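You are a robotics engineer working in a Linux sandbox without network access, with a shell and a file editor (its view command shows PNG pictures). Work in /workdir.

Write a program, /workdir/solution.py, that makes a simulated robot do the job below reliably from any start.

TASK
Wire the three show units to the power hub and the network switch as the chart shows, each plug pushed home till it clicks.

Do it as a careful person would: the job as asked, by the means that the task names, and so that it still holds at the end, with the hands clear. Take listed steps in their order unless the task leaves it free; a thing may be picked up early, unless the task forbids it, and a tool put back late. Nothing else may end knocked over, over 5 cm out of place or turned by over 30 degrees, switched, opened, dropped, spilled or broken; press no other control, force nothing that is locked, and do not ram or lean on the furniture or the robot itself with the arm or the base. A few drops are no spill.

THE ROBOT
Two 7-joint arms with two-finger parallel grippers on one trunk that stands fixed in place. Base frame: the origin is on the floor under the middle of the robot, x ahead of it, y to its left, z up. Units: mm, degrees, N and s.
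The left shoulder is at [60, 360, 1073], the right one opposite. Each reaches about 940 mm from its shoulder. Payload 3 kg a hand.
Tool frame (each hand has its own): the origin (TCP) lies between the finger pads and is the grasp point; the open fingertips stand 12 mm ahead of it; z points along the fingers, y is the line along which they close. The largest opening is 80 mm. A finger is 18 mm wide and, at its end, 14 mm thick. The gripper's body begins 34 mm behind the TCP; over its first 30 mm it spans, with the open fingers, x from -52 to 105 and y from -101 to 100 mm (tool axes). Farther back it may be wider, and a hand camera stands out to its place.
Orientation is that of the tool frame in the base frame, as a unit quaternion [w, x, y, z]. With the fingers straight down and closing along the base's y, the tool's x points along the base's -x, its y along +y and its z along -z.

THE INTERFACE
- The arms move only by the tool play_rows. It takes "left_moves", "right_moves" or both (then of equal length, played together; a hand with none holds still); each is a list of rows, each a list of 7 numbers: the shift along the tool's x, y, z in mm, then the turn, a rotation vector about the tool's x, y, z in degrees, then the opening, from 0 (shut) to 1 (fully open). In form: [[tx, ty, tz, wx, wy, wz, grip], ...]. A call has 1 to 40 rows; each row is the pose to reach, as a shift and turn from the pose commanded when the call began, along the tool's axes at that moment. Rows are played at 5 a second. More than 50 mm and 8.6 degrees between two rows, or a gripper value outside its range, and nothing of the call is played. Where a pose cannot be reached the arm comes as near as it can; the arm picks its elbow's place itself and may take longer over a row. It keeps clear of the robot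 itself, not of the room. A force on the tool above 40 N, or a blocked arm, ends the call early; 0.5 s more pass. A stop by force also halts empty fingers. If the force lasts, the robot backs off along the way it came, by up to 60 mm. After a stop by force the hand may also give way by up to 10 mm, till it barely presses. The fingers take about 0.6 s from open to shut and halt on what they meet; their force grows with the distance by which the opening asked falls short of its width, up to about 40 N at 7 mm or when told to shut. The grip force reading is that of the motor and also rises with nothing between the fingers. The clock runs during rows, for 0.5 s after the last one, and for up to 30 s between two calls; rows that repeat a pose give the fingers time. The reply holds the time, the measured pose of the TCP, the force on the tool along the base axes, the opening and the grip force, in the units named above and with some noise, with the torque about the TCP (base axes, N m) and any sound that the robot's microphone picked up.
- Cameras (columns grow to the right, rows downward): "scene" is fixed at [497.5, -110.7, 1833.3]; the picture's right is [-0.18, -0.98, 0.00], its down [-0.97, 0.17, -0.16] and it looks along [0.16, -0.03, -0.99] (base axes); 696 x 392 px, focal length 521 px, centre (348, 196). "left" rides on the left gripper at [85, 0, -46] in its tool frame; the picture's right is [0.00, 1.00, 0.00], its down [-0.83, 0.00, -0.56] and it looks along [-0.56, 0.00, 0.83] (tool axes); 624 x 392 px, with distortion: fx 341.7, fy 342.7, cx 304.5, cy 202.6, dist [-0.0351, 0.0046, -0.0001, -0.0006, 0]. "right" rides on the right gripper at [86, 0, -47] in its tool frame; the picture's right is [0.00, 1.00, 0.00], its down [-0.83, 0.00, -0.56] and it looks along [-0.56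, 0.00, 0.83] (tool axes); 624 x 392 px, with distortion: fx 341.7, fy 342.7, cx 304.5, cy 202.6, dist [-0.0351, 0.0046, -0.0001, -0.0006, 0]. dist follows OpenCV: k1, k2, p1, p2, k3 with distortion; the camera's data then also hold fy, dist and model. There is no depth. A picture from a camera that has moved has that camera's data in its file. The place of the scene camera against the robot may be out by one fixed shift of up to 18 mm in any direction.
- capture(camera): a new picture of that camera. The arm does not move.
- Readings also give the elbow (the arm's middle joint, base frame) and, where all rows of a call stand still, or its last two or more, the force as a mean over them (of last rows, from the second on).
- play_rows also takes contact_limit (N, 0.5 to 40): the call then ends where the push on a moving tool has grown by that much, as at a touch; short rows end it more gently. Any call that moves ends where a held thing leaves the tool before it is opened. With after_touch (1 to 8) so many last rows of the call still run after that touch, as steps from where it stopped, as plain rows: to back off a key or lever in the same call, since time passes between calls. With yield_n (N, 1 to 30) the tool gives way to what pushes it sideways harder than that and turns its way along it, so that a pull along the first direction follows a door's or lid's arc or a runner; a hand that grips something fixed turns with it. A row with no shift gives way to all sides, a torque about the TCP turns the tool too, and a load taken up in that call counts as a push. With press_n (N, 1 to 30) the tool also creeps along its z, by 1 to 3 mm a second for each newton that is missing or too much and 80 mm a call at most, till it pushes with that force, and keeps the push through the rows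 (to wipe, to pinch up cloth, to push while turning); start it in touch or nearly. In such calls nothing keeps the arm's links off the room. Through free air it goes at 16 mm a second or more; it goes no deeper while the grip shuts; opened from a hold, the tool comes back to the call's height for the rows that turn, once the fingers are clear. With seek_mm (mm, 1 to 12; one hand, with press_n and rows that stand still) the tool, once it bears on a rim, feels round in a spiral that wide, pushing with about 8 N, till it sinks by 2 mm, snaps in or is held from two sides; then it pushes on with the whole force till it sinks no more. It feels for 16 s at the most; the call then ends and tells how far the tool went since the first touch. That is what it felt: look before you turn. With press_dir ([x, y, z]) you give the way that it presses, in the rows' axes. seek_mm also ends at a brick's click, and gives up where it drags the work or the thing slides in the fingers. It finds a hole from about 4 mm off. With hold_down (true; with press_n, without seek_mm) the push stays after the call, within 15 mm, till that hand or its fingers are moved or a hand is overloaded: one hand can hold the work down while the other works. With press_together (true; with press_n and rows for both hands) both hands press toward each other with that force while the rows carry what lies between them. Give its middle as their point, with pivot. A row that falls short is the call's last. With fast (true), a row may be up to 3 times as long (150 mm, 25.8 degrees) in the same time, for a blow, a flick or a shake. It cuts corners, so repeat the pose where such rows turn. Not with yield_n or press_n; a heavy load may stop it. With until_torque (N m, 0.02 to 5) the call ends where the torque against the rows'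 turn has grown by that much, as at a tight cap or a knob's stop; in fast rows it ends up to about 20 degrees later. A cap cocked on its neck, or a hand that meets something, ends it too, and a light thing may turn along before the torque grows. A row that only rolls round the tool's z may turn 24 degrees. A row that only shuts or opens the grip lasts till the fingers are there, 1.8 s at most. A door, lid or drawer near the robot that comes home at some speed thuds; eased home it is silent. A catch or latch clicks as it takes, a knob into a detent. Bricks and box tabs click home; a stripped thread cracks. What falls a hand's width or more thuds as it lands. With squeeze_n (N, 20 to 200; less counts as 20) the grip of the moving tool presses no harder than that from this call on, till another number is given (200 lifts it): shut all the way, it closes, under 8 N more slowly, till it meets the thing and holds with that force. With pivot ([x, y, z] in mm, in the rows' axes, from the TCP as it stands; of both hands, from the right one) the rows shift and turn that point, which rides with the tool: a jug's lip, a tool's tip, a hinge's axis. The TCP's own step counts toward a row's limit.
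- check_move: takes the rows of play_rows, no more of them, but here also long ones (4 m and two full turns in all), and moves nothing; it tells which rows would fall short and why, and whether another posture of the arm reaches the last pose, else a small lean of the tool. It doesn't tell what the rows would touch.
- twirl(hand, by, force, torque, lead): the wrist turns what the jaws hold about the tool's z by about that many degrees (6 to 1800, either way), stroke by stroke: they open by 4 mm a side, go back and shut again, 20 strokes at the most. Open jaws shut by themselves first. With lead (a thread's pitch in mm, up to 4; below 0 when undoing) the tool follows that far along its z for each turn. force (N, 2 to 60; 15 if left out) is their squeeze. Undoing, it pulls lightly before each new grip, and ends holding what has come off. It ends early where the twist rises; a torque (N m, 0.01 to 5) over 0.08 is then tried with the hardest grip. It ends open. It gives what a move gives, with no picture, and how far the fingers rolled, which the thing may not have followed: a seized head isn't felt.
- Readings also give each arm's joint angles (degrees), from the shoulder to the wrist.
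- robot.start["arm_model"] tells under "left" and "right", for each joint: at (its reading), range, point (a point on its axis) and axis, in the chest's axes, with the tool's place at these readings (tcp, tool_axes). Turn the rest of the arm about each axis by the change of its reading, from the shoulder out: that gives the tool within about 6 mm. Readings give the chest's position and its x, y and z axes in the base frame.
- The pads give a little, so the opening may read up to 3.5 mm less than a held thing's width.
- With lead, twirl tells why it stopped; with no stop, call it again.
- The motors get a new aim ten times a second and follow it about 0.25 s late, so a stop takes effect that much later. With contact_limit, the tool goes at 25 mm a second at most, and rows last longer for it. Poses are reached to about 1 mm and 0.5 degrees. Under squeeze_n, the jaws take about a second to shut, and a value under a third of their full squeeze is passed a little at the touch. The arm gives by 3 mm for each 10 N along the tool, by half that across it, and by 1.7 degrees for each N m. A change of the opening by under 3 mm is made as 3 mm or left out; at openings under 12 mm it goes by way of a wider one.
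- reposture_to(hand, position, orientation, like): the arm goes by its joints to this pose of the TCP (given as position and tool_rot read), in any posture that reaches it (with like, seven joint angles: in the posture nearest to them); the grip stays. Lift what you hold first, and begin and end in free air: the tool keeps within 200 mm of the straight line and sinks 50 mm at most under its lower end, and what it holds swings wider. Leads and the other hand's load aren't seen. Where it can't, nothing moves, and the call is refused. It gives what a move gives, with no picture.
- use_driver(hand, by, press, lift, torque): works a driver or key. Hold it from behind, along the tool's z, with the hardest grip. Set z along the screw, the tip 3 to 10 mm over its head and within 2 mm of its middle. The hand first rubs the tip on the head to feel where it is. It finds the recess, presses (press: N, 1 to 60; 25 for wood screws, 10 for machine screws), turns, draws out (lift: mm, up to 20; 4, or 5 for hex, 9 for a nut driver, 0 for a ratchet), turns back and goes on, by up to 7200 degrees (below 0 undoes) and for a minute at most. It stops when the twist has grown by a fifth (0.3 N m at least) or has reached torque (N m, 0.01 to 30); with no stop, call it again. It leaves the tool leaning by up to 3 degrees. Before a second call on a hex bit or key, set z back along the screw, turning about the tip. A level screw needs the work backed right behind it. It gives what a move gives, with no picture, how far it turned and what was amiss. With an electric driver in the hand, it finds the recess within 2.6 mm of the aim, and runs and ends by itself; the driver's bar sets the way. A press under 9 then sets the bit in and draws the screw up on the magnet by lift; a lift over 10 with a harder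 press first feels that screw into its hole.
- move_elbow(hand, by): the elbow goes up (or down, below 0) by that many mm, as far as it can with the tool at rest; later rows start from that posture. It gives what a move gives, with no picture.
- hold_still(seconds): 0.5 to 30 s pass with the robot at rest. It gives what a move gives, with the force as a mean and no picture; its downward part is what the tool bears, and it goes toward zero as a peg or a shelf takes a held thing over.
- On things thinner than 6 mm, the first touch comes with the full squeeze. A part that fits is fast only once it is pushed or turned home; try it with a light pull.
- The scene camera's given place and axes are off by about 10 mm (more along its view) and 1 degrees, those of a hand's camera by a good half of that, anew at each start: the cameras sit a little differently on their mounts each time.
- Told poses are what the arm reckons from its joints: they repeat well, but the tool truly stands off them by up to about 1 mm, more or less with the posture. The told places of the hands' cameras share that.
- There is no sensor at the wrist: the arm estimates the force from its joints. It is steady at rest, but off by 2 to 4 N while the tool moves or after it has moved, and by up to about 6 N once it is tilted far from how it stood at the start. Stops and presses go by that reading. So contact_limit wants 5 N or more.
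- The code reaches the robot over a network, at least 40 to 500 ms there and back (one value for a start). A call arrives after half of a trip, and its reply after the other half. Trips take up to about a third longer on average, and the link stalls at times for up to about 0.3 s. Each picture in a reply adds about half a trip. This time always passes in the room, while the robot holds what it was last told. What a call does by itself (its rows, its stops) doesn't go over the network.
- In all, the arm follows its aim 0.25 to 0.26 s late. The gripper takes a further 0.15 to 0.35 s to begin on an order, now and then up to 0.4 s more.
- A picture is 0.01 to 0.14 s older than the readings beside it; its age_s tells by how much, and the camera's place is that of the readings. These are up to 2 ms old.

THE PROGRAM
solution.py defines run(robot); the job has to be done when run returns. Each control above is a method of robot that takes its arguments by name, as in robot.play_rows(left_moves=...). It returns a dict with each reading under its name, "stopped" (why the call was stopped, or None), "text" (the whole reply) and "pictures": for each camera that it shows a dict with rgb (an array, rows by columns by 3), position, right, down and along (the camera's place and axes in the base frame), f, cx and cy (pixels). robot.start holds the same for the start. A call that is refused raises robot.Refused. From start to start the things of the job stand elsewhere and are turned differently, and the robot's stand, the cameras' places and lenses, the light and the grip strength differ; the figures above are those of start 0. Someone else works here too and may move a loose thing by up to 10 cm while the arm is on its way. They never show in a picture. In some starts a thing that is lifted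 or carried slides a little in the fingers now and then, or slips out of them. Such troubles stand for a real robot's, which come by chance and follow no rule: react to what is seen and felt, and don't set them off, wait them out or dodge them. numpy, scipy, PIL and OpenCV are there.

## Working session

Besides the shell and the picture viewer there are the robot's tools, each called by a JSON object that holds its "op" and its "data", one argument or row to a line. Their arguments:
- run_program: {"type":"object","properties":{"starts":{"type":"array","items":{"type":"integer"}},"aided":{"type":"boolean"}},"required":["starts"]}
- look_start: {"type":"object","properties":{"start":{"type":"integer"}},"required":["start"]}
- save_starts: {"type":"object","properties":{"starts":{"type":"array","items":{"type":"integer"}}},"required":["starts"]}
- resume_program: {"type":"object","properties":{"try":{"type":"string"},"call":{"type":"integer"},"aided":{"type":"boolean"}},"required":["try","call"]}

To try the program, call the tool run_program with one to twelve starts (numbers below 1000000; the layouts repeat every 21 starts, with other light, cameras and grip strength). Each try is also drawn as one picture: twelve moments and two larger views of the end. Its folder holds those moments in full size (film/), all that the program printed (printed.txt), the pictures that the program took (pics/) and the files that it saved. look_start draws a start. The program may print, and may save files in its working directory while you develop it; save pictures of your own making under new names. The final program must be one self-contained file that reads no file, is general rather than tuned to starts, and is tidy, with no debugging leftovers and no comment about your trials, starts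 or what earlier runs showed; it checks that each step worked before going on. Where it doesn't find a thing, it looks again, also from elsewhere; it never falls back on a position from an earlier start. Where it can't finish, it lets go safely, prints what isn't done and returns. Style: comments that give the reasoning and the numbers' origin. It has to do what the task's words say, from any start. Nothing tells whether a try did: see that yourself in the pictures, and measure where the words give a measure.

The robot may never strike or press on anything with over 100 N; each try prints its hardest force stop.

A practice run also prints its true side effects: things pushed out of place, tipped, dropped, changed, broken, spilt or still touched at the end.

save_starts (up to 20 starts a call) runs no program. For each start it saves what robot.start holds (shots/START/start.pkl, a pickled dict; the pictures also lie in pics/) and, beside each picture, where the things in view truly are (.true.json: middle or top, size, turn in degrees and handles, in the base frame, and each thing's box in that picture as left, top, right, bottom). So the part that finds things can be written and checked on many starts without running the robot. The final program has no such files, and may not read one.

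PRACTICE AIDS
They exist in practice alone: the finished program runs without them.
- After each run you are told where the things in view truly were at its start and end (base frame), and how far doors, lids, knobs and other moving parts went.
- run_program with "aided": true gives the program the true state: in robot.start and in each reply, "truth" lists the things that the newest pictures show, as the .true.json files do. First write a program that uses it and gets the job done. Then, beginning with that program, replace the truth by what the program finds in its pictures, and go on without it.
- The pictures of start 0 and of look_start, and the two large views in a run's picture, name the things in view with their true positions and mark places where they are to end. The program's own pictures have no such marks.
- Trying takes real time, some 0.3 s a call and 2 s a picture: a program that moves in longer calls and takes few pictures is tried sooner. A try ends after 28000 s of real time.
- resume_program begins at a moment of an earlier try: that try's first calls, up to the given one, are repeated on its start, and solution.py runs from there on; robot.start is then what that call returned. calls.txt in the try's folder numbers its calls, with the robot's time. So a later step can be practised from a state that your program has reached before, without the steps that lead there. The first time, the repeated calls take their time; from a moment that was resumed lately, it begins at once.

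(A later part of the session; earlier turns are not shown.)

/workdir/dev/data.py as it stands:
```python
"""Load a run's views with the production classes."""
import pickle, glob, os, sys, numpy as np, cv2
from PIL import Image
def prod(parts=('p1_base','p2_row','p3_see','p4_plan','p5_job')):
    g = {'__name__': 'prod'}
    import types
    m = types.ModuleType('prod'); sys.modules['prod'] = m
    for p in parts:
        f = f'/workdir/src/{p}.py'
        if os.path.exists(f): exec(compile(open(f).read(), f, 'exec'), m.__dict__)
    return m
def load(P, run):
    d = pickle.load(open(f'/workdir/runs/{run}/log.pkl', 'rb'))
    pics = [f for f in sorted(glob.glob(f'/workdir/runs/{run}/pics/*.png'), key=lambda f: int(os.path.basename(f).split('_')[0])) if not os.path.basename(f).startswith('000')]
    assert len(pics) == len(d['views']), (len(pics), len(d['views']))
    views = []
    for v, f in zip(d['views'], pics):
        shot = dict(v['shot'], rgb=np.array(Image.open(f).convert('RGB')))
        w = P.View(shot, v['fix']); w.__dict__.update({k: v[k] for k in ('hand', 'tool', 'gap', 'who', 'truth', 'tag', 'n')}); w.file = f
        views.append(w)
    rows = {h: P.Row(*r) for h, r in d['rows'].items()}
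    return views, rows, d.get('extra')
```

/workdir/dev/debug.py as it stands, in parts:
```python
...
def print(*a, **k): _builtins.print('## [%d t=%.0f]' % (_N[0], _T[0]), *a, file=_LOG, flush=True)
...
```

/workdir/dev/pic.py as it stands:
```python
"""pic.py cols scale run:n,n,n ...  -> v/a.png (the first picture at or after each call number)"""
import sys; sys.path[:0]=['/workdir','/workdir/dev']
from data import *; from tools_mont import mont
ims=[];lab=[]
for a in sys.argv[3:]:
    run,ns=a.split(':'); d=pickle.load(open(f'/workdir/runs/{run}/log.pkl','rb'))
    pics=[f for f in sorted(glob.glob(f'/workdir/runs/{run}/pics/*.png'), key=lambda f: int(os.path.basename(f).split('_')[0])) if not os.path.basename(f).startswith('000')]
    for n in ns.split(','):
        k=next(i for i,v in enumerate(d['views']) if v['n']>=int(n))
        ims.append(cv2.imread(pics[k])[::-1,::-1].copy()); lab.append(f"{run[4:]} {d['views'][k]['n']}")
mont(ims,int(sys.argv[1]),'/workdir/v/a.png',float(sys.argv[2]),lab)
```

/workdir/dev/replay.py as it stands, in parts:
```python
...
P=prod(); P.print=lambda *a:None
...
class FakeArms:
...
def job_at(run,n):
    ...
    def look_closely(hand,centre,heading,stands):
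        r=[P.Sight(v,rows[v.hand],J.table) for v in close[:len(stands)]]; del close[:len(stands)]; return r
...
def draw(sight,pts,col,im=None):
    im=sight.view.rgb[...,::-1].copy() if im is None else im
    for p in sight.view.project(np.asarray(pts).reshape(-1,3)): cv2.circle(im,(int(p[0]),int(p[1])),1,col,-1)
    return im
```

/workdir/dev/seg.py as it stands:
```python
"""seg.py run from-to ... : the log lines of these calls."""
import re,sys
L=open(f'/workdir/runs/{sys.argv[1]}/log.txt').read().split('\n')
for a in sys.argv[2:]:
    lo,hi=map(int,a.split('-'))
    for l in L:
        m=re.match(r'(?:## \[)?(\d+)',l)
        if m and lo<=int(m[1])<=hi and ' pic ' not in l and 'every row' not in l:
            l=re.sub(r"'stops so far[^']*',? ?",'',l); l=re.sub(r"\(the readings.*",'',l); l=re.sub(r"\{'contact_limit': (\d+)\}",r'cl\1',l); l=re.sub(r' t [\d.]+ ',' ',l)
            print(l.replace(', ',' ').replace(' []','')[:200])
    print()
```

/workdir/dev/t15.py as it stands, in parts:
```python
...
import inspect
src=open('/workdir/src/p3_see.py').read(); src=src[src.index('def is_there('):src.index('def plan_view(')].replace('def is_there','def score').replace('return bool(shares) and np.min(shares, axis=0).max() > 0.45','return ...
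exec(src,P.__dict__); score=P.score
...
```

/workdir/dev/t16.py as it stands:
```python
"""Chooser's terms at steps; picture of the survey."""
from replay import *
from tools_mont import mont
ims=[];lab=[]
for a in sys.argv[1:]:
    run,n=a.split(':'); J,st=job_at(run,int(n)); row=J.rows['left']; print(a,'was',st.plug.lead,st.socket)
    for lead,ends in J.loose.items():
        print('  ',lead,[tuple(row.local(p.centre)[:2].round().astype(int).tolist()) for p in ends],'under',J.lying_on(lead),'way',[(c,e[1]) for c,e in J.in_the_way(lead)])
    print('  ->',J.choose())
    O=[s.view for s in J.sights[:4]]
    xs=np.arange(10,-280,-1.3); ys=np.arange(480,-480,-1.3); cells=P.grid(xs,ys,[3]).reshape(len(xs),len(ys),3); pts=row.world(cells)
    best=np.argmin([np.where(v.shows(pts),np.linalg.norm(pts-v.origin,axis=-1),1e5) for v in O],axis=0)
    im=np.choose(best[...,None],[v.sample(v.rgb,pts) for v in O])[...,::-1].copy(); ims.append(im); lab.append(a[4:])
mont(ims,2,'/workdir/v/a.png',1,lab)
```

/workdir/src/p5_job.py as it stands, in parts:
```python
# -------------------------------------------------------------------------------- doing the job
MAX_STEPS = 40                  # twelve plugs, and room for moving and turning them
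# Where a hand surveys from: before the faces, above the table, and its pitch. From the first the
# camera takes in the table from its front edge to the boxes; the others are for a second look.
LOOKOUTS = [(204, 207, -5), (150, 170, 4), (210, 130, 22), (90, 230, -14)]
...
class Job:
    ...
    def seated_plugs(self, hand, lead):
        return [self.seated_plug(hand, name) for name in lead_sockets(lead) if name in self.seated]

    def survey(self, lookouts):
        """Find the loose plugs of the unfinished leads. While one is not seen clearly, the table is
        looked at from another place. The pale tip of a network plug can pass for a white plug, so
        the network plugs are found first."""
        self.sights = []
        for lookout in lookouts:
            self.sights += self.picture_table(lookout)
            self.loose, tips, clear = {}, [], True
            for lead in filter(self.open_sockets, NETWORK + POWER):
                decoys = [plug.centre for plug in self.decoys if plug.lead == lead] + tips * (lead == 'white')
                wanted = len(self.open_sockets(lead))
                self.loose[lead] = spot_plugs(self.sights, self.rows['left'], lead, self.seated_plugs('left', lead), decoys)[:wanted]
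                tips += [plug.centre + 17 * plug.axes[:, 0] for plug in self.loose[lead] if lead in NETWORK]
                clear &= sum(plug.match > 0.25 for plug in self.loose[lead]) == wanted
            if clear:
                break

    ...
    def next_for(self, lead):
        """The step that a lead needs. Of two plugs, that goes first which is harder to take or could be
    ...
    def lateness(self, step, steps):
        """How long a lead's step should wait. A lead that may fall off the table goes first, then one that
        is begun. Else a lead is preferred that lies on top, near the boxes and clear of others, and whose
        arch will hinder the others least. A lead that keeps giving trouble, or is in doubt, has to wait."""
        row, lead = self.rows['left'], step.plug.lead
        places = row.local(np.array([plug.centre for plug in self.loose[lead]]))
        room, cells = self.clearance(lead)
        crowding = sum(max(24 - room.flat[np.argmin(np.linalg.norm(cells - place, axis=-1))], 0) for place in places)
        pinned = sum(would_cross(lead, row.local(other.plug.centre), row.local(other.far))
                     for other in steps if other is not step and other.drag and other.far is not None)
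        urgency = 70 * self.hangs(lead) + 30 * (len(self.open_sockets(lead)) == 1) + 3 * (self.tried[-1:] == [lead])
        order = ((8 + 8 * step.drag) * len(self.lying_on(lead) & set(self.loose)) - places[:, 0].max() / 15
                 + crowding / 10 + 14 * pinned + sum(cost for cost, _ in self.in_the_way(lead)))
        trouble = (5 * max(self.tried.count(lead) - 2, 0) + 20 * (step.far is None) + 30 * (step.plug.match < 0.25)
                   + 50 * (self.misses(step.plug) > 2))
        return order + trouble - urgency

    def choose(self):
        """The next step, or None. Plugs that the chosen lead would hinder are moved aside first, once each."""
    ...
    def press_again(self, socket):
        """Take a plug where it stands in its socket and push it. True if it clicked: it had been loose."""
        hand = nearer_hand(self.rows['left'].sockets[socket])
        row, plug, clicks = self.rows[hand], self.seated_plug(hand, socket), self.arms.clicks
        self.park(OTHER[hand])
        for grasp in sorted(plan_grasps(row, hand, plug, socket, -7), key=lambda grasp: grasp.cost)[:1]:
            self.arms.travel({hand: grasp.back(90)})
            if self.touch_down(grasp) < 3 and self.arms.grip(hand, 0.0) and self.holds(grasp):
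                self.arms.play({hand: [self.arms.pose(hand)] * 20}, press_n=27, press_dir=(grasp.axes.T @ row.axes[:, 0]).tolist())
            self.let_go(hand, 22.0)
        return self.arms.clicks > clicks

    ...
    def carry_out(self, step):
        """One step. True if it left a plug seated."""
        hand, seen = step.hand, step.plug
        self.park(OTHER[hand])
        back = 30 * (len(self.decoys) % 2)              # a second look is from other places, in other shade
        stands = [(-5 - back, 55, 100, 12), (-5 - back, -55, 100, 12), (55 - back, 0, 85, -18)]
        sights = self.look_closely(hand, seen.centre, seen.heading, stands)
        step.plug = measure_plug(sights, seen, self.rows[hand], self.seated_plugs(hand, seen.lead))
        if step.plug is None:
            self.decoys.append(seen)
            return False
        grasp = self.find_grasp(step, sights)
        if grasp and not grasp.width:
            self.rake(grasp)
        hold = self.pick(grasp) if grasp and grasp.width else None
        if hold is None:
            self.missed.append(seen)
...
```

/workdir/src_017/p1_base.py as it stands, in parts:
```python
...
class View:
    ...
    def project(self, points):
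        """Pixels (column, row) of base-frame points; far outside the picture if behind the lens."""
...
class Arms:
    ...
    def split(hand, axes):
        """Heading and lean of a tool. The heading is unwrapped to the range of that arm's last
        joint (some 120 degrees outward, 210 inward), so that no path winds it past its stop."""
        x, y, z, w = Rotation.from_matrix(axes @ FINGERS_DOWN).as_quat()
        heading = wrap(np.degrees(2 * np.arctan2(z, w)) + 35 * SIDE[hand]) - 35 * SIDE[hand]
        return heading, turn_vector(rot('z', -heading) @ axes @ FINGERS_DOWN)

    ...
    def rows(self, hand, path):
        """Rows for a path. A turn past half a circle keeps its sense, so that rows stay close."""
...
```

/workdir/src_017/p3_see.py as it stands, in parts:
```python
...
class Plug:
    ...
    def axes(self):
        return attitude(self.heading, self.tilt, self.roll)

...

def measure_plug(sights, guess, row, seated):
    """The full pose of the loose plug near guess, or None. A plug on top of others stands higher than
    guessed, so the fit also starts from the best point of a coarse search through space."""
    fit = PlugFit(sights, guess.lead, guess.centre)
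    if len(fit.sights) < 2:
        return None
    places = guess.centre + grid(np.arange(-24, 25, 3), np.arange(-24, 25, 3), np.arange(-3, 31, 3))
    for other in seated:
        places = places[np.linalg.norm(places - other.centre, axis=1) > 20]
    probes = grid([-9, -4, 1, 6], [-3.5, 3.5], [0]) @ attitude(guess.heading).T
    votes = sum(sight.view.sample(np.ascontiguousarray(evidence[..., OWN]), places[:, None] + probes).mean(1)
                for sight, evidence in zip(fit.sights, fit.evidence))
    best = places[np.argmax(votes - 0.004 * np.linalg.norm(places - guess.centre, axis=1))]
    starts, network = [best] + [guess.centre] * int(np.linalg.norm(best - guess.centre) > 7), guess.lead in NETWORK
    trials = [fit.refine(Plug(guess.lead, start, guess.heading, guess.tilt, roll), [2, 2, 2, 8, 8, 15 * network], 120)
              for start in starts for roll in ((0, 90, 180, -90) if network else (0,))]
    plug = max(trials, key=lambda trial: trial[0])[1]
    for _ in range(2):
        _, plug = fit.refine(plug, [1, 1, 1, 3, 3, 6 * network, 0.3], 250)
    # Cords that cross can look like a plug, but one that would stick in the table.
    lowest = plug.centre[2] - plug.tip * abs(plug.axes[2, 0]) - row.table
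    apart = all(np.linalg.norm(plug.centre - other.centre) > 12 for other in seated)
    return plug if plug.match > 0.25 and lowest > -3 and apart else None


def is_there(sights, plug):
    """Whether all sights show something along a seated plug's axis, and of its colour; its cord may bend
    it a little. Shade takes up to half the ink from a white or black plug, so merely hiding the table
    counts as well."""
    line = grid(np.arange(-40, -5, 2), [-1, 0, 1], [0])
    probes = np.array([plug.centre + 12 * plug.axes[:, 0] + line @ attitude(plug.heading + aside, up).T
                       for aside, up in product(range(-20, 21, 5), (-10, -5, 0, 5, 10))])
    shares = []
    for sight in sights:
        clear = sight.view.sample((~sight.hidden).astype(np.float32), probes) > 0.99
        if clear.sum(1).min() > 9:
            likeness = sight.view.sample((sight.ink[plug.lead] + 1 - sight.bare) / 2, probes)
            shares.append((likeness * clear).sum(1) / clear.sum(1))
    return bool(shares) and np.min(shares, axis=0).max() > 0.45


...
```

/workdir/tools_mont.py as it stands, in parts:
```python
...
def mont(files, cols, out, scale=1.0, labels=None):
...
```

```bash
cd /workdir && sed -i 's/self.arms.play({hand: \[self.arms.pose(hand)\] \* 20}, press_n=27/self.arms.play({hand: [self.arms.pose(hand)] * 10}, press_n=27/' src/p5_job.py && cd dev && python3 - <<'EOF'
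import re
s=open('t16.py').read()
s=s.replace("    print('  ->',J.choose())","    S=[J.next_for(l) for l in J.loose if J.loose[l]]; print('   late',{x.plug.lead+'*'*x.drag:round(float(J.lateness(x,S)),1) for x in S}); print('  ->',J.choose())")
s=s.replace("    for lead,ends in J.loose.items():\n        print(","    for lead,ends in J.loose.items():\n        if os.environ.get('V'): print(").replace("from replay import *","from replay import *\nimport os")
open('t16.py','w').write(s)
EOF
python3 t16.py 017_start157:1 017_start154:134 017_start151:1 017_start153:1 017_start152:1 017_start147:1;  python3 steps.py 017_start151 017_start153 017_start152| cut -c1-175
```

```text
017_start157:1 was white node power
   late {'yellow': 35.9, 'green': 9.0, 'blue': 16.9, 'red*': 11.3, 'white': 19.9, 'black': 50.3}
  -> right yellow[659.0 -264.6 745.5] h-89 t0.0 r0 m0.61 -> switch 1 ASIDE c0.2
017_start154:134 was white hub 19 V
   late {'yellow': 44.9, 'blue': 10.0, 'red*': 14.6, 'white': 21.4, 'black': 54.4}
  -> right blue[590.9 -7.0 745.0] h114 t0.0 r0 m0.81 -> miner network c0.0
017_start151:1 was red hub 12 V
   late {'yellow': 42.7, 'green': 5.7, 'blue': 27.5, 'red*': 4.5, 'white': 38.8, 'black': 43.8}
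  -> left red[627.5 310.4 744.2] h112 t0.0 r0 m0.88 -> hub 12 V DRAG c0.2
017_start153:1 was green switch 2
   late {'yellow*': 59.6, 'green*': 20.0, 'blue': 38.9, 'red*': 25.4, 'white': 40.2, 'black': 90.5}
  -> right green[771.6 -407.7 745.6] h-84 t0.0 r0 m0.56 -> switch 2 DRAG c0.2
017_start152:1 was blue miner network
   late {'yellow': 11.0, 'green': 5.8, 'blue': 11.0, 'red': 15.9, 'white': 26.7, 'black': 43.0}
  -> right blue[699.5 -86.2 745.1] h86 t0.0 r0 m0.75 -> miner network ASIDE c0.7
017_start147:1 was red hub 12 V
   late {'yellow': 36.4, 'green': 13.6, 'blue': 9.5, 'red*': 4.4, 'white': 26.9, 'black': 62.1}
  -> left red[662.8 308.6 744.9] h102 t0.0 r0 m0.84 -> hub 12 V DRAG c0.0
== 017_start151
  49 L red[627 310 744] h112 m0.88 -> hub 12 V DRAG | z743.8 t-2.3 r0 m0.87 | p8 r0 w10.2 q4.6 D c0.2 gap9.1 draw_out SNAP
  74 L red[633 28 744] h4 m0.76 -> server power | z745.6 t-10.3 r0 m0.85 | p-0 r0 w10.2 q3.5 D c0.0 gap8.9 SNAP
  98 R blue[697 -189 744] h83 m0.68 -> miner network ASIDE | z745.9 t-0.5 r1 m0.80 | p9 r-0 w14.0 q4.8 D c0.2 gap13.2 lay_down
 127 R green[735 -123 744] h95 m0.58 -> node network | z746.4 t-0.5 r3 m0.75 | p15 r-11 w14.0 q0.3 D c2.3
 152 R green[736 -123 744] h94 m0.58 -> node network | z746.3 t-0.8 r4 m0.77 | p15 r0 w0.0 q0.0 rake c0.2 rake
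 181 R green[690 -133 744] h113 m0.62 -> node network | z745.8 t-0.5 r3 m0.74 | p9 r-4 w14.0 q3.2 D c0.3 gap13.2 SNAP
 211 R green[739 -449 744] h-61 m0.60 -> switch 2 | z745.1 t-1.6 r1 m0.77 | p8 r14 w14.0 q-1.2 move c13.2 gap13.2 lay_down
 241 R green[643 -411 744] h-73 m0.69 -> switch 2 | z745.2 t-1.3 r3 m0.77 | p9 r-0 w14.0 q4.2 D c0.0 gap13.2 SNAP
 271 R white[576 -33 744] h-105 m0.80 -> node power | z746.3 t-1.1 r0 m0.42 | p3 r4 w10.2 q3.3 D c3.3 gap8.9 SNAP
 301 L white[640 222 744] h87 m0.73 -> hub 19 V | z744.6 t0.7 r0 m0.65 | p11 r-0 w10.2 q4.7 D c0.0 gap9.1 SNAP
 331 L yellow[576 180 744] h97 m0.61 -> server network | z744.2 t-1.2 r1 m0.68 | p9 r0 w14.0 q4.8 D c0.7 gap13.2 SNAP
 361 R yellow[654 -330 744] h-71 m0.21 -> switch 1 | z745.3 t0.9 r4 m0.40 | p15 r0 w0.0 q0.0 rake c0.2 rake
 384 R yellow[617 -337 744] h-77 m0.31 -> switch 1 | z745.2 t-1.4 r2 m0.40 | p-9 r0 w14.0 q-0.9 move c14.6 gap12.7 lay_down
 408 R yellow[584 -337 744] h-81 m0.57 -> switch 1 | z745.2 t-0.9 r3 m0.68 | p9 r-0 w14.0 q4.1 D c0.0 gap13.2 SNAP
 432 L black[635 134 744] h123 m0.61 -> hub 5 V | z744.1 t0.9 r0 m0.51 | p5 r-8 w10.2 q2.5 D c4.8 gap8.9 SNAP
 455 R black[678 -300 744] h-89 m0.33 -> miner power | z745.9 t-0.8 r0 m0.47 | p15 r0 w0.0 q0.0 rake c0.2 rake
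 483 R black[645 -298 744] h-86 m0.33 -> miner power | z746.0 t-1.0 r0 m0.64 | p3 r0 w10.2 q1.4 D c1.3 gap8.9 SNAP
 507 R blue[636 -40 744] h116 m0.71 -> miner network | z746.3 t-4.2 r0 m0.82 | p6 r-4 w14.0 q3.2 D c0.3 gap13.2 nosnap SNAP
 532 R blue[639 -441 744] h-83 m0.58 -> switch 3 | z748.1 t-1.3 r-34 m0.85 | p3 r-14 w14.0 q3.0 D c1.9 gap13.0 SNAP
[572 t=1186] All twelve plugs clicked and were seen home.
[579 t=1198] END real 1803 cpu 142
== 017_start153
  43 R green[771 -407 745] h-84 m0.56 -> switch 2 DRAG | z746.4 t-1.3 r-1 m0.81 | p9 r0 w14.0 q4.2 D c0.0 gap13.2 draw_out SNAP
  68 L green[631 5 745] h53 m0.70 -> node network | z746.2 t-5.2 r2 m0.80 | p5 r8 w14.0 q2.9 D c0.6 gap13.2 SNAP
  91 R blue[579 -6 745] h96 m0.79 -> miner network | z746.3 t-1.1 r0 m0.85 | p9 r-0 w14.0 q4.0 D c0.0 gap13.2 SNAP
 114 R blue[665 -378 745] h-75 m0.78 -> switch 3 | z745.9 t-0.8 r-1 m0.86 | p9 r0 w14.0 q3.6 D c0.0 gap13.2 SNAP
 138 L yellow[698 249 745] h96 m0.31 -> server network ASIDE | z745.8 t1.3 r89 m0.71 | p5 r-4 w11.5 q4.0 move c10.4 gap12.1 turn_over
 161 L red[726 468 745] h94 m0.78 -> hub 12 V DRAG | z744.0 t0.0 r0 m0.86 | p4 r-0 w10.2 q3.8 D c0.2 gap8.8 draw_out SNAP
 186 L red[771 174 745] h-5 m0.81 -> server power | z744.9 t1.7 r0 m0.81 | p18 r-0 w10.2 q2.5 D c0.9 gap8.8 SNAP
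 210 L white[656 71 745] h-98 m0.87 -> node power ASIDE | z745.7 t1.1 r0 m0.73 | p5 r4 w10.2 q2.4 D c1.0 gap8.8 lay_down
 234 L white[706 182 745] h-102 m0.93 -> node power | None
 247 L white[705 181 745] h-102 m0.65 -> node power | None
 260 L white[706 182 745] h-102 m0.35 -> node power | None
 279 R yellow[757 -240 745] h-77 m0.49 -> switch 1 | z746.3 t-1.7 r-3 m0.65 | p15 r0 w0.0 q0.0 rake c1.4 rake
 308 L yellow[650 257 745] h121 m0.55 -> server network | z745.3 t-2.4 r3 m0.71 | p2 r-8 w14.0 q2.4 move c13.5 gap14.5 lay_down FORCE:lay_down
 335 R yellow[670 -147 745] h-71 m0.34 -> switch 1 | z746.3 t-0.1 r4 m0.43 | p-0 r8 w4.4 q3.1 move c12.5 gap3.3 lay_down
 362 R yellow[626 -156 745] h-82 m0.61 -> switch 1 | z745.9 t-0.5 r0 m0.73 | p9 r-0 w14.0 q3.5 D c0.0 gap13.2 SNAP
 386 L yellow[684 204 745] h6 m0.70 -> server network | z754.3 t2.3 r-13 m0.71 | p12 r-0 w14.0 q5.0 D c0.0 gap16.1
 405 L yellow[689 163 745] h-44 m0.51 -> server network | z747.7 t-1.4 r-33 m0.71 | p3 r-11 w14.0 q3.9 D c1.8 gap13.2 SNAP
 429 L white[658 405 745] h93 m0.83 -> hub 19 V | z745.2 t0.1 r0 m0.66 | p10 r-0 w10.2 q4.1 D c0.0 gap8.8 SNAP
 453 L white[681 113 745] h8 m0.78 -> node power | z745.7 t0.4 r0 m0.72 | p10 r-0 w10.2 q4.6 D c0.0 FORCE:touch_down gap8.8 SNAP
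 477 R black[572 -235 745] h-99 m0.77 -> miner power | z745.7 t1.2 r0 m0.77 | p11 r-0 w10.2 q3.0 D c0.2 gap8.8 SNAP
 500 L black[583 404 745] h111 m0.64 -> hub 5 V | z744.6 t0.7 r0 m0.72 | p11 r0 w10.2 q3.4 D c0.0 gap8.8 SNAP
[538 t=1232] All twelve plugs clicked and were seen home.
[545 t=1245] END real 1299 cpu 99
== 017_start152
  43 R blue[699 -86 745] h86 m0.75 -> miner network ASIDE | z746.3 t-1.1 r2 m0.84 | p9 r0 w14.0 q4.9 D c0.0 gap12.9 lay_down
  73 R green[773 -370 745] h-85 m0.65 -> switch 2 | z745.7 t-0.4 r-2 m0.81 | p-16 r-0 w14.0 q3.0 move c11.8 gap12.9 lay_down
 103 R green[681 -395 745] h-106 m0.70 -> switch 2 DRAG | z746.1 t-1.1 r2 m0.79 | p9 r-0 w14.0 q4.6 D c0.0 gap12.9 draw_out SNAP
 134 R green[678 -3 745] h34 m0.47 -> node network | z747.8 t0.3 r-78 m0.79 | p0 r4 w11.5 q3.6 move c10.6 gap11.8 turn_over
 163 R green[676 -13 745] h63 m0.69 -> node network | z747.3 t-8.7 r2 m0.80 | p1 r0 w14.0 q-0.9 move c12.6 gap12.9 lay_down
 193 R green[693 -59 745] h47 m0.65 -> node network | z747.2 t-7.1 r2 m0.79 | p3 r-0 w14.0 q5.0 D c0.0 gap13.1 SNAP
 223 L yellow[670 287 745] h85 m0.61 -> server network ASIDE | z745.4 t-1.4 r1 m0.72 | p9 r0 w14.0 q5.0 D c0.0 gap12.9 lay_down
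 253 L red[728 455 745] h81 m0.84 -> hub 12 V | z743.9 t0.2 r0 m0.87 | p10 r-0 w10.2 q3.2 D c0.2 gap8.7 SNAP
 283 L red[678 50 745] h-67 m0.83 -> server power | z743.9 t0.3 r0 m0.85 | p10 r0 w10.2 q3.2 D c0.2 gap8.7 SNAP
 313 R yellow[646 -156 745] h-87 m0.62 -> switch 1 | z745.5 t-0.4 r-4 m0.64 | p4 r0 w14.0 q0.3 D c1.9 gap12.9 SNAP
 337 L yellow[604 178 745] h98 m0.70 -> server network | z745.0 t-3.7 r-0 m0.71 | p0 r0 w14.0 q1.6 D c1.3 gap13.1 SNAP
 360 R blue[656 -93 745] h81 m0.57 -> miner network | z746.3 t-1.1 r0 m0.61 | p3 r-8 w14.0 q3.0 move c12.7 gap12.7 lay_down
 383 R blue[627 -99 745] h90 m0.79 -> miner network | z746.4 t-0.2 r2 m0.84 | p10 r-0 w14.0 q4.8 D c0.0 gap12.9 SNAP
 407 R blue[619 -425 745] h-91 m0.81 -> switch 3 | z745.9 t-0.9 r-1 m0.85 | p9 r-0 w14.0 q4.3 D c0.0 gap12.9 SNAP
 431 L white[572 339 745] h94 m0.89 -> hub 19 V | z744.9 t-0.2 r0 m0.81 | p10 r-0 w10.2 q4.4 D c0.0 gap8.9 SNAP
 454 L white[607 -27 745] h-97 m0.92 -> node power | z744.9 t-0.4 r0 m0.81 | p10 r-8 w10.2 q1.7 D c1.2 gap8.6 SNAP
 478 R black[559 -314 745] h-96 m0.84 -> miner power | z745.6 t0.3 r0 m0.67 | p10 r-0 w10.2 q3.8 D c0.0 gap8.7 SNAP
 501 L black[643 333 745] h68 m0.68 -> hub 5 V | z744.6 t1.3 r0 m0.82 | p11 r-0 w10.2 q3.7 D c0.0 gap8.7 SNAP
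[539 t=1261] All twelve plugs clicked and were seen home.
[546 t=1273] END real 1311 cpu 145
```

View /workdir/v/a.png

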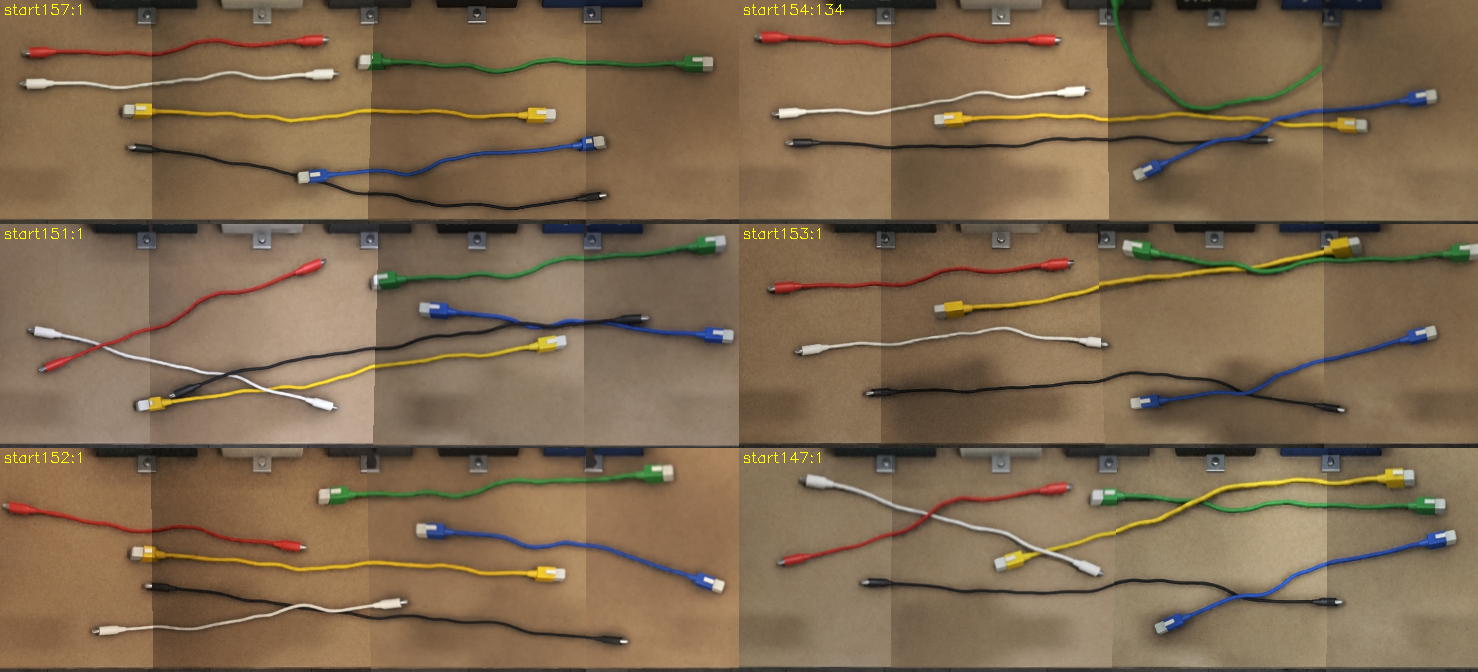

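```bash
cd /workdir && python3 dev/seg.py 017_start153 222-241 | cut -c1-170; python3 dev/pic.py 3 0.8 017_start153:233,236,238,240,249,251
```

```text
222 pick left  [656.2 71.3 755.9] F [-0.8 -0.4 4.3] gap 8.8 
223 pick left cl16 [656.3 98.0 822.6] F [-1.3 1.3 -0.5] gap 8.8 
224 lay_down left cl14 [695.2 181.2 811.8] F [0.8 0.0 0.1] gap 8.8 
225 lay_down left  [694.7 181.5 777.3] F [-1.7 0.8 1.5] gap 8.8 
226 lay_down left cl7 [695.9 180.3 758.9] F [0.3 -0.7 0.2] gap 8.8 
227 let_go left  [695.9 180.2 759.0] F [0.2 -0.8 0.0] gap 23.8 
228 withdraw left  [694.9 183.7 849.0] F [0.1 0.4 0.5] gap 23.8 
229 picture_table left+right  [598.3 188.4 947.1] F [-1.6 -0.6 0.0] gap 80.1 
232 picture_table left+right  [597.5 474.6 946.1] F [-0.1 -0.7 1.0] gap 80.1 
## [234 t=575] step left white[706.4 182.5 745.6] h-102 t0.0 r0 m0.93 -> node power c7.3
235 park right  [597.2 -374.3 946.5] F [-1.3 1.3 0.5] gap 79.4 
236 look_closely left  [762.1 175.5 846.5] F [0.0 0.6 0.8] gap 80.1 
238 look_closely left  [653.5 199.6 846.1] F [-0.1 0.7 -0.6] gap 80.1 
240 look_closely left  [694.9 128.7 830.6] F [0.3 0.4 1.5] gap 80.1 
## [241 t=592] measured None
```

View /workdir/v/a.png

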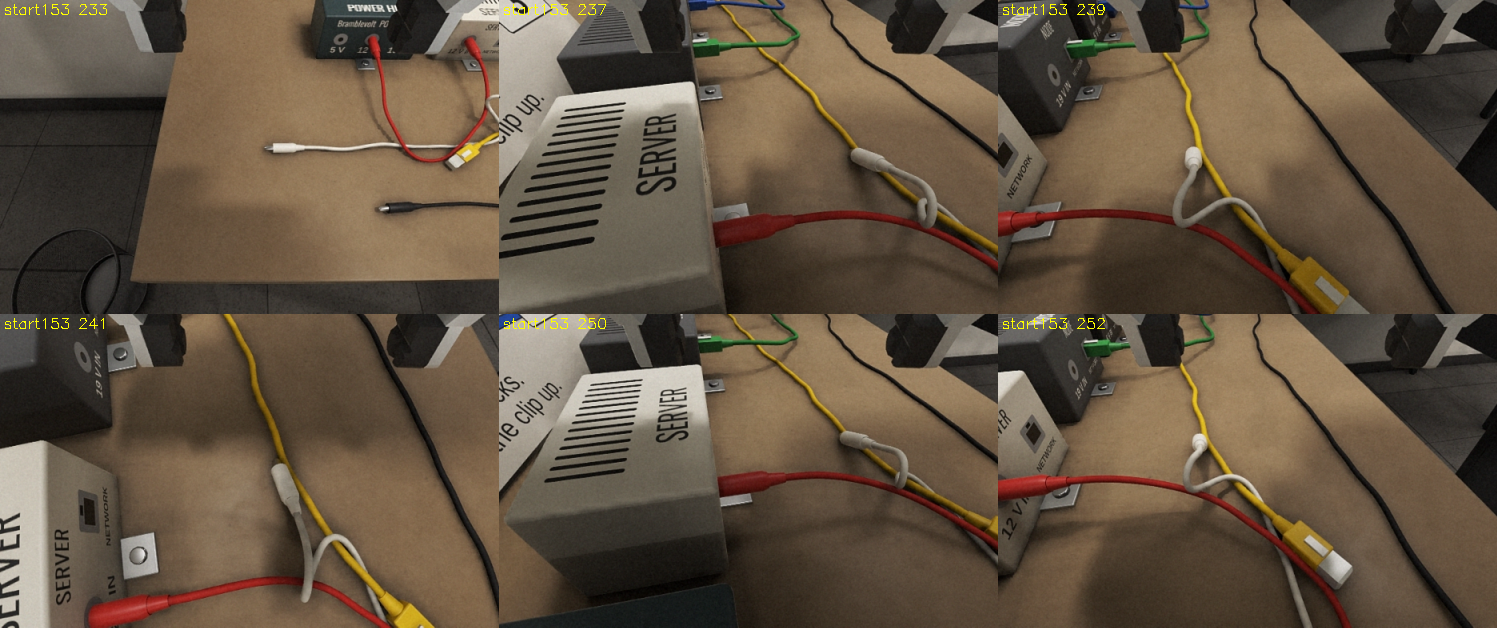

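```bash
cd /workdir/dev && cat > t21.py <<'EOF'
from replay import *
from tools_mont import mont
src=open('/workdir/src/p3_see.py').read(); src=src[src.index('def measure_plug('):src.index('def is_there(')]
src=src.replace("    return plug if plug.match","    DBG[:]=[plug,lowest,apart,trials]\n    return plug if plug.match"); P.DBG=[]; exec(src,P.__dict__)
ims=[];lab=[]
for a in sys.argv[1:]:
    run,n=a.split(':'); J,st=job_at(run,int(n)); S=J.look_closely(st.hand,None,None,[0]*3)
    r=P.measure_plug(S,st.plug,J.rows[st.hand],J.seated_plugs(st.hand,st.plug.lead)); print(a,r,P.DBG)
    p=P.DBG[0]
    for s in S:
        im=draw(s,p.centre+np.concatenate([x for x,_ in p.parts])@p.axes.T,(0,0,255)); c=s.view.project(p.centre).astype(int)
        ink=(np.dstack([s.ink[p.lead],s.metal,s.ink['black']])*255).astype(np.uint8)
        for x in (im,ink):
            x=cv2.copyMakeBorder(x,70,70,70,70,0); ims.append(cv2.resize(x[c[1]:c[1]+140,c[0]:c[0]+140],None,fx=1.7,fy=1.7)); lab.append(a[9:])
mont(ims,6,'/workdir/v/a.png',1,lab)
EOF
python3 t21.py 017_start153:234 017_start153:247 017_start153:260
```

```text
017_start153:234 None [white[700.2 168.9 754.6] h-89 t-30.9 r0 m0.20, np.float64(3.977140945083079), True, [(np.float64(26.94604691913739), white[700.2 169.1 754.7] h-91 t-37.9 r0 m0.04), (np.float64(-19.053434232342926), white[700.1 172.5 757.6] h-89 t-32.0 r0 m-0.03)]]
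017_start153:247 None [white[699.9 171.8 755.6] h-89 t-28.5 r0 m0.17, np.float64(5.703525331218202), True, [(np.float64(23.40001064829631), white[700.0 170.5 754.2] h-90 t-33.9 r0 m0.04), (np.float64(18.61439813519717), white[700.4 168.9 753.1] h-88 t-31.7 r0 m0.03)]]
017_start153:260 None [white[700.0 168.3 753.7] h-90 t-31.4 r0 m0.20, np.float64(2.8760873964919256), True, [(np.float64(41.805328329229674), white[699.1 166.2 751.9] h-98 t-36.6 r0 m0.07), (np.float64(-155.04166870268753), white[698.4 175.3 753.5] h-83 t-13.5 r0 m-0.17)]]
```

View /workdir/v/a.png

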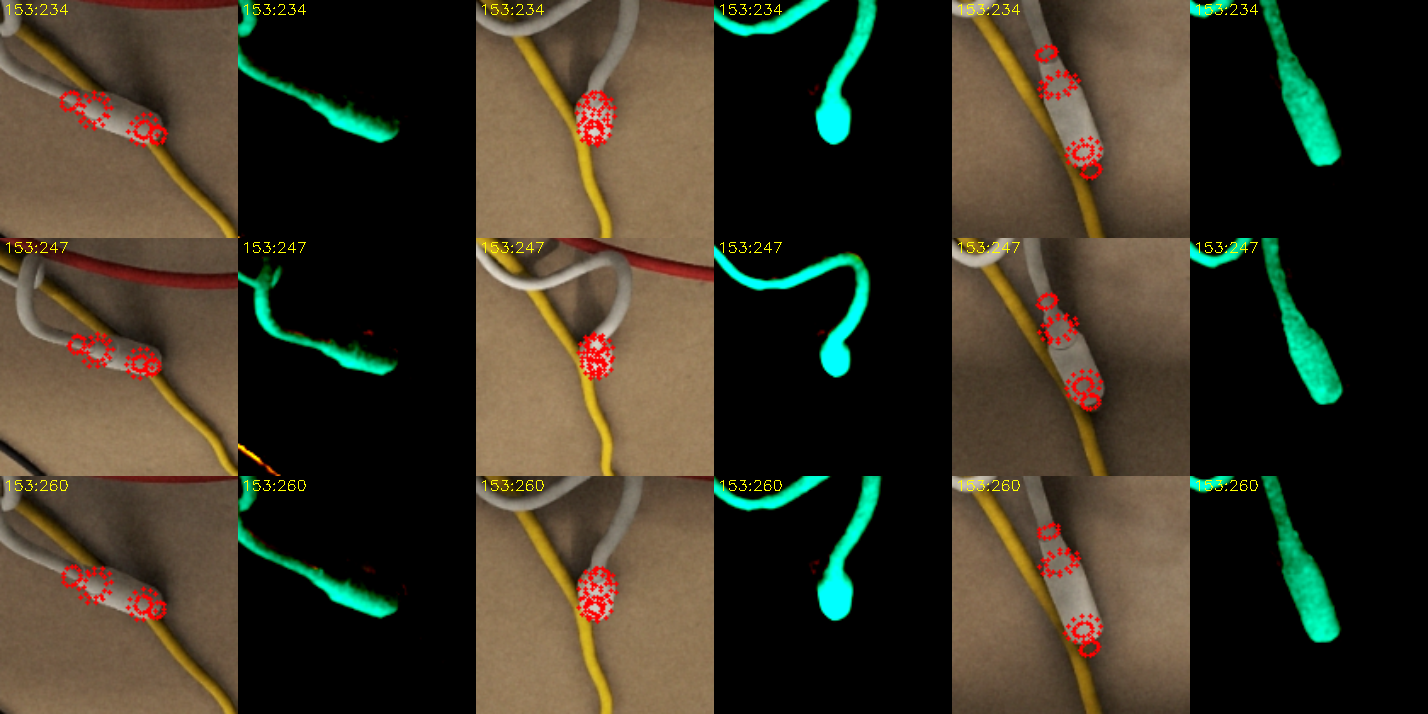

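```bash
cd /workdir && python3 - <<'EOF'
p='src/p3_see.py'; s=open(p).read()
s=s.replace('''def measure_plug(sights, guess, row, seated):
    """The full pose of the loose plug near guess, or None. A plug on top of others stands higher than
    guessed, so the fit also starts from the best point of a coarse search through space."""''','''def measure_plug(sights, guess, row, seated, least_match):
    """The full pose of the loose plug near guess, or None. A plug on top of others stands higher than
    guessed, so the fit also starts from the best point of a coarse search through space."""''')
s=s.replace("return plug if plug.match > 0.25 and lowest > -3 and apart else None","return plug if plug.match > least_match and lowest > -3 and apart else None")
open(p,'w').write(s)
p='src/p5_job.py'; s=open(p).read()
s=s.replace('''        step.plug = measure_plug(sights, seen, self.rows[hand], self.seated_plugs(hand, seen.lead))
''','''        least_match = max(SURE - 0.05 * len(self.decoys), 0.1)          # and trusts a dimmer plug
        step.plug = measure_plug(sights, seen, self.rows[hand], self.seated_plugs(hand, seen.lead), least_match)
''')
s=s.replace("plug.match > 0.25","plug.match > SURE").replace("plug.match < 0.25","plug.match < SURE")
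s=s.replace('''MAX_STEPS = 40                  # twelve plugs, and room for moving and turning them
''','''MAX_STEPS = 40                  # twelve plugs, and room for moving and turning them
SURE = 0.25                     # match of a plug beyond doubt; one in the open gives 0.5 to 0.9
''')
open(p,'w').write(s)
EOF
grep -n "SURE" src/p5_job.py | cut -c1-140; sed -i 's/st.plug.lead))/st.plug.lead),0.25)/' dev/t21.py; ./build.sh
```

```text
4:SURE = 0.25                     # match of a plug beyond doubt; one in the open gives 0.5 to 0.9
84:                clear &= sum(plug.match > SURE for plug in self.loose[lead]) == wanted
216:        trouble = (5 * max(self.tried.count(lead) - 2, 0) + 20 * (step.far is None) + 30 * (step.plug.match < SURE)
226:            if step.cost < 13 and step.socket not in self.set_aside and step.plug.match > SURE:
467:        least_match = max(SURE - 0.05 * len(self.decoys), 0.1)          # and trusts a dimmer plug
```

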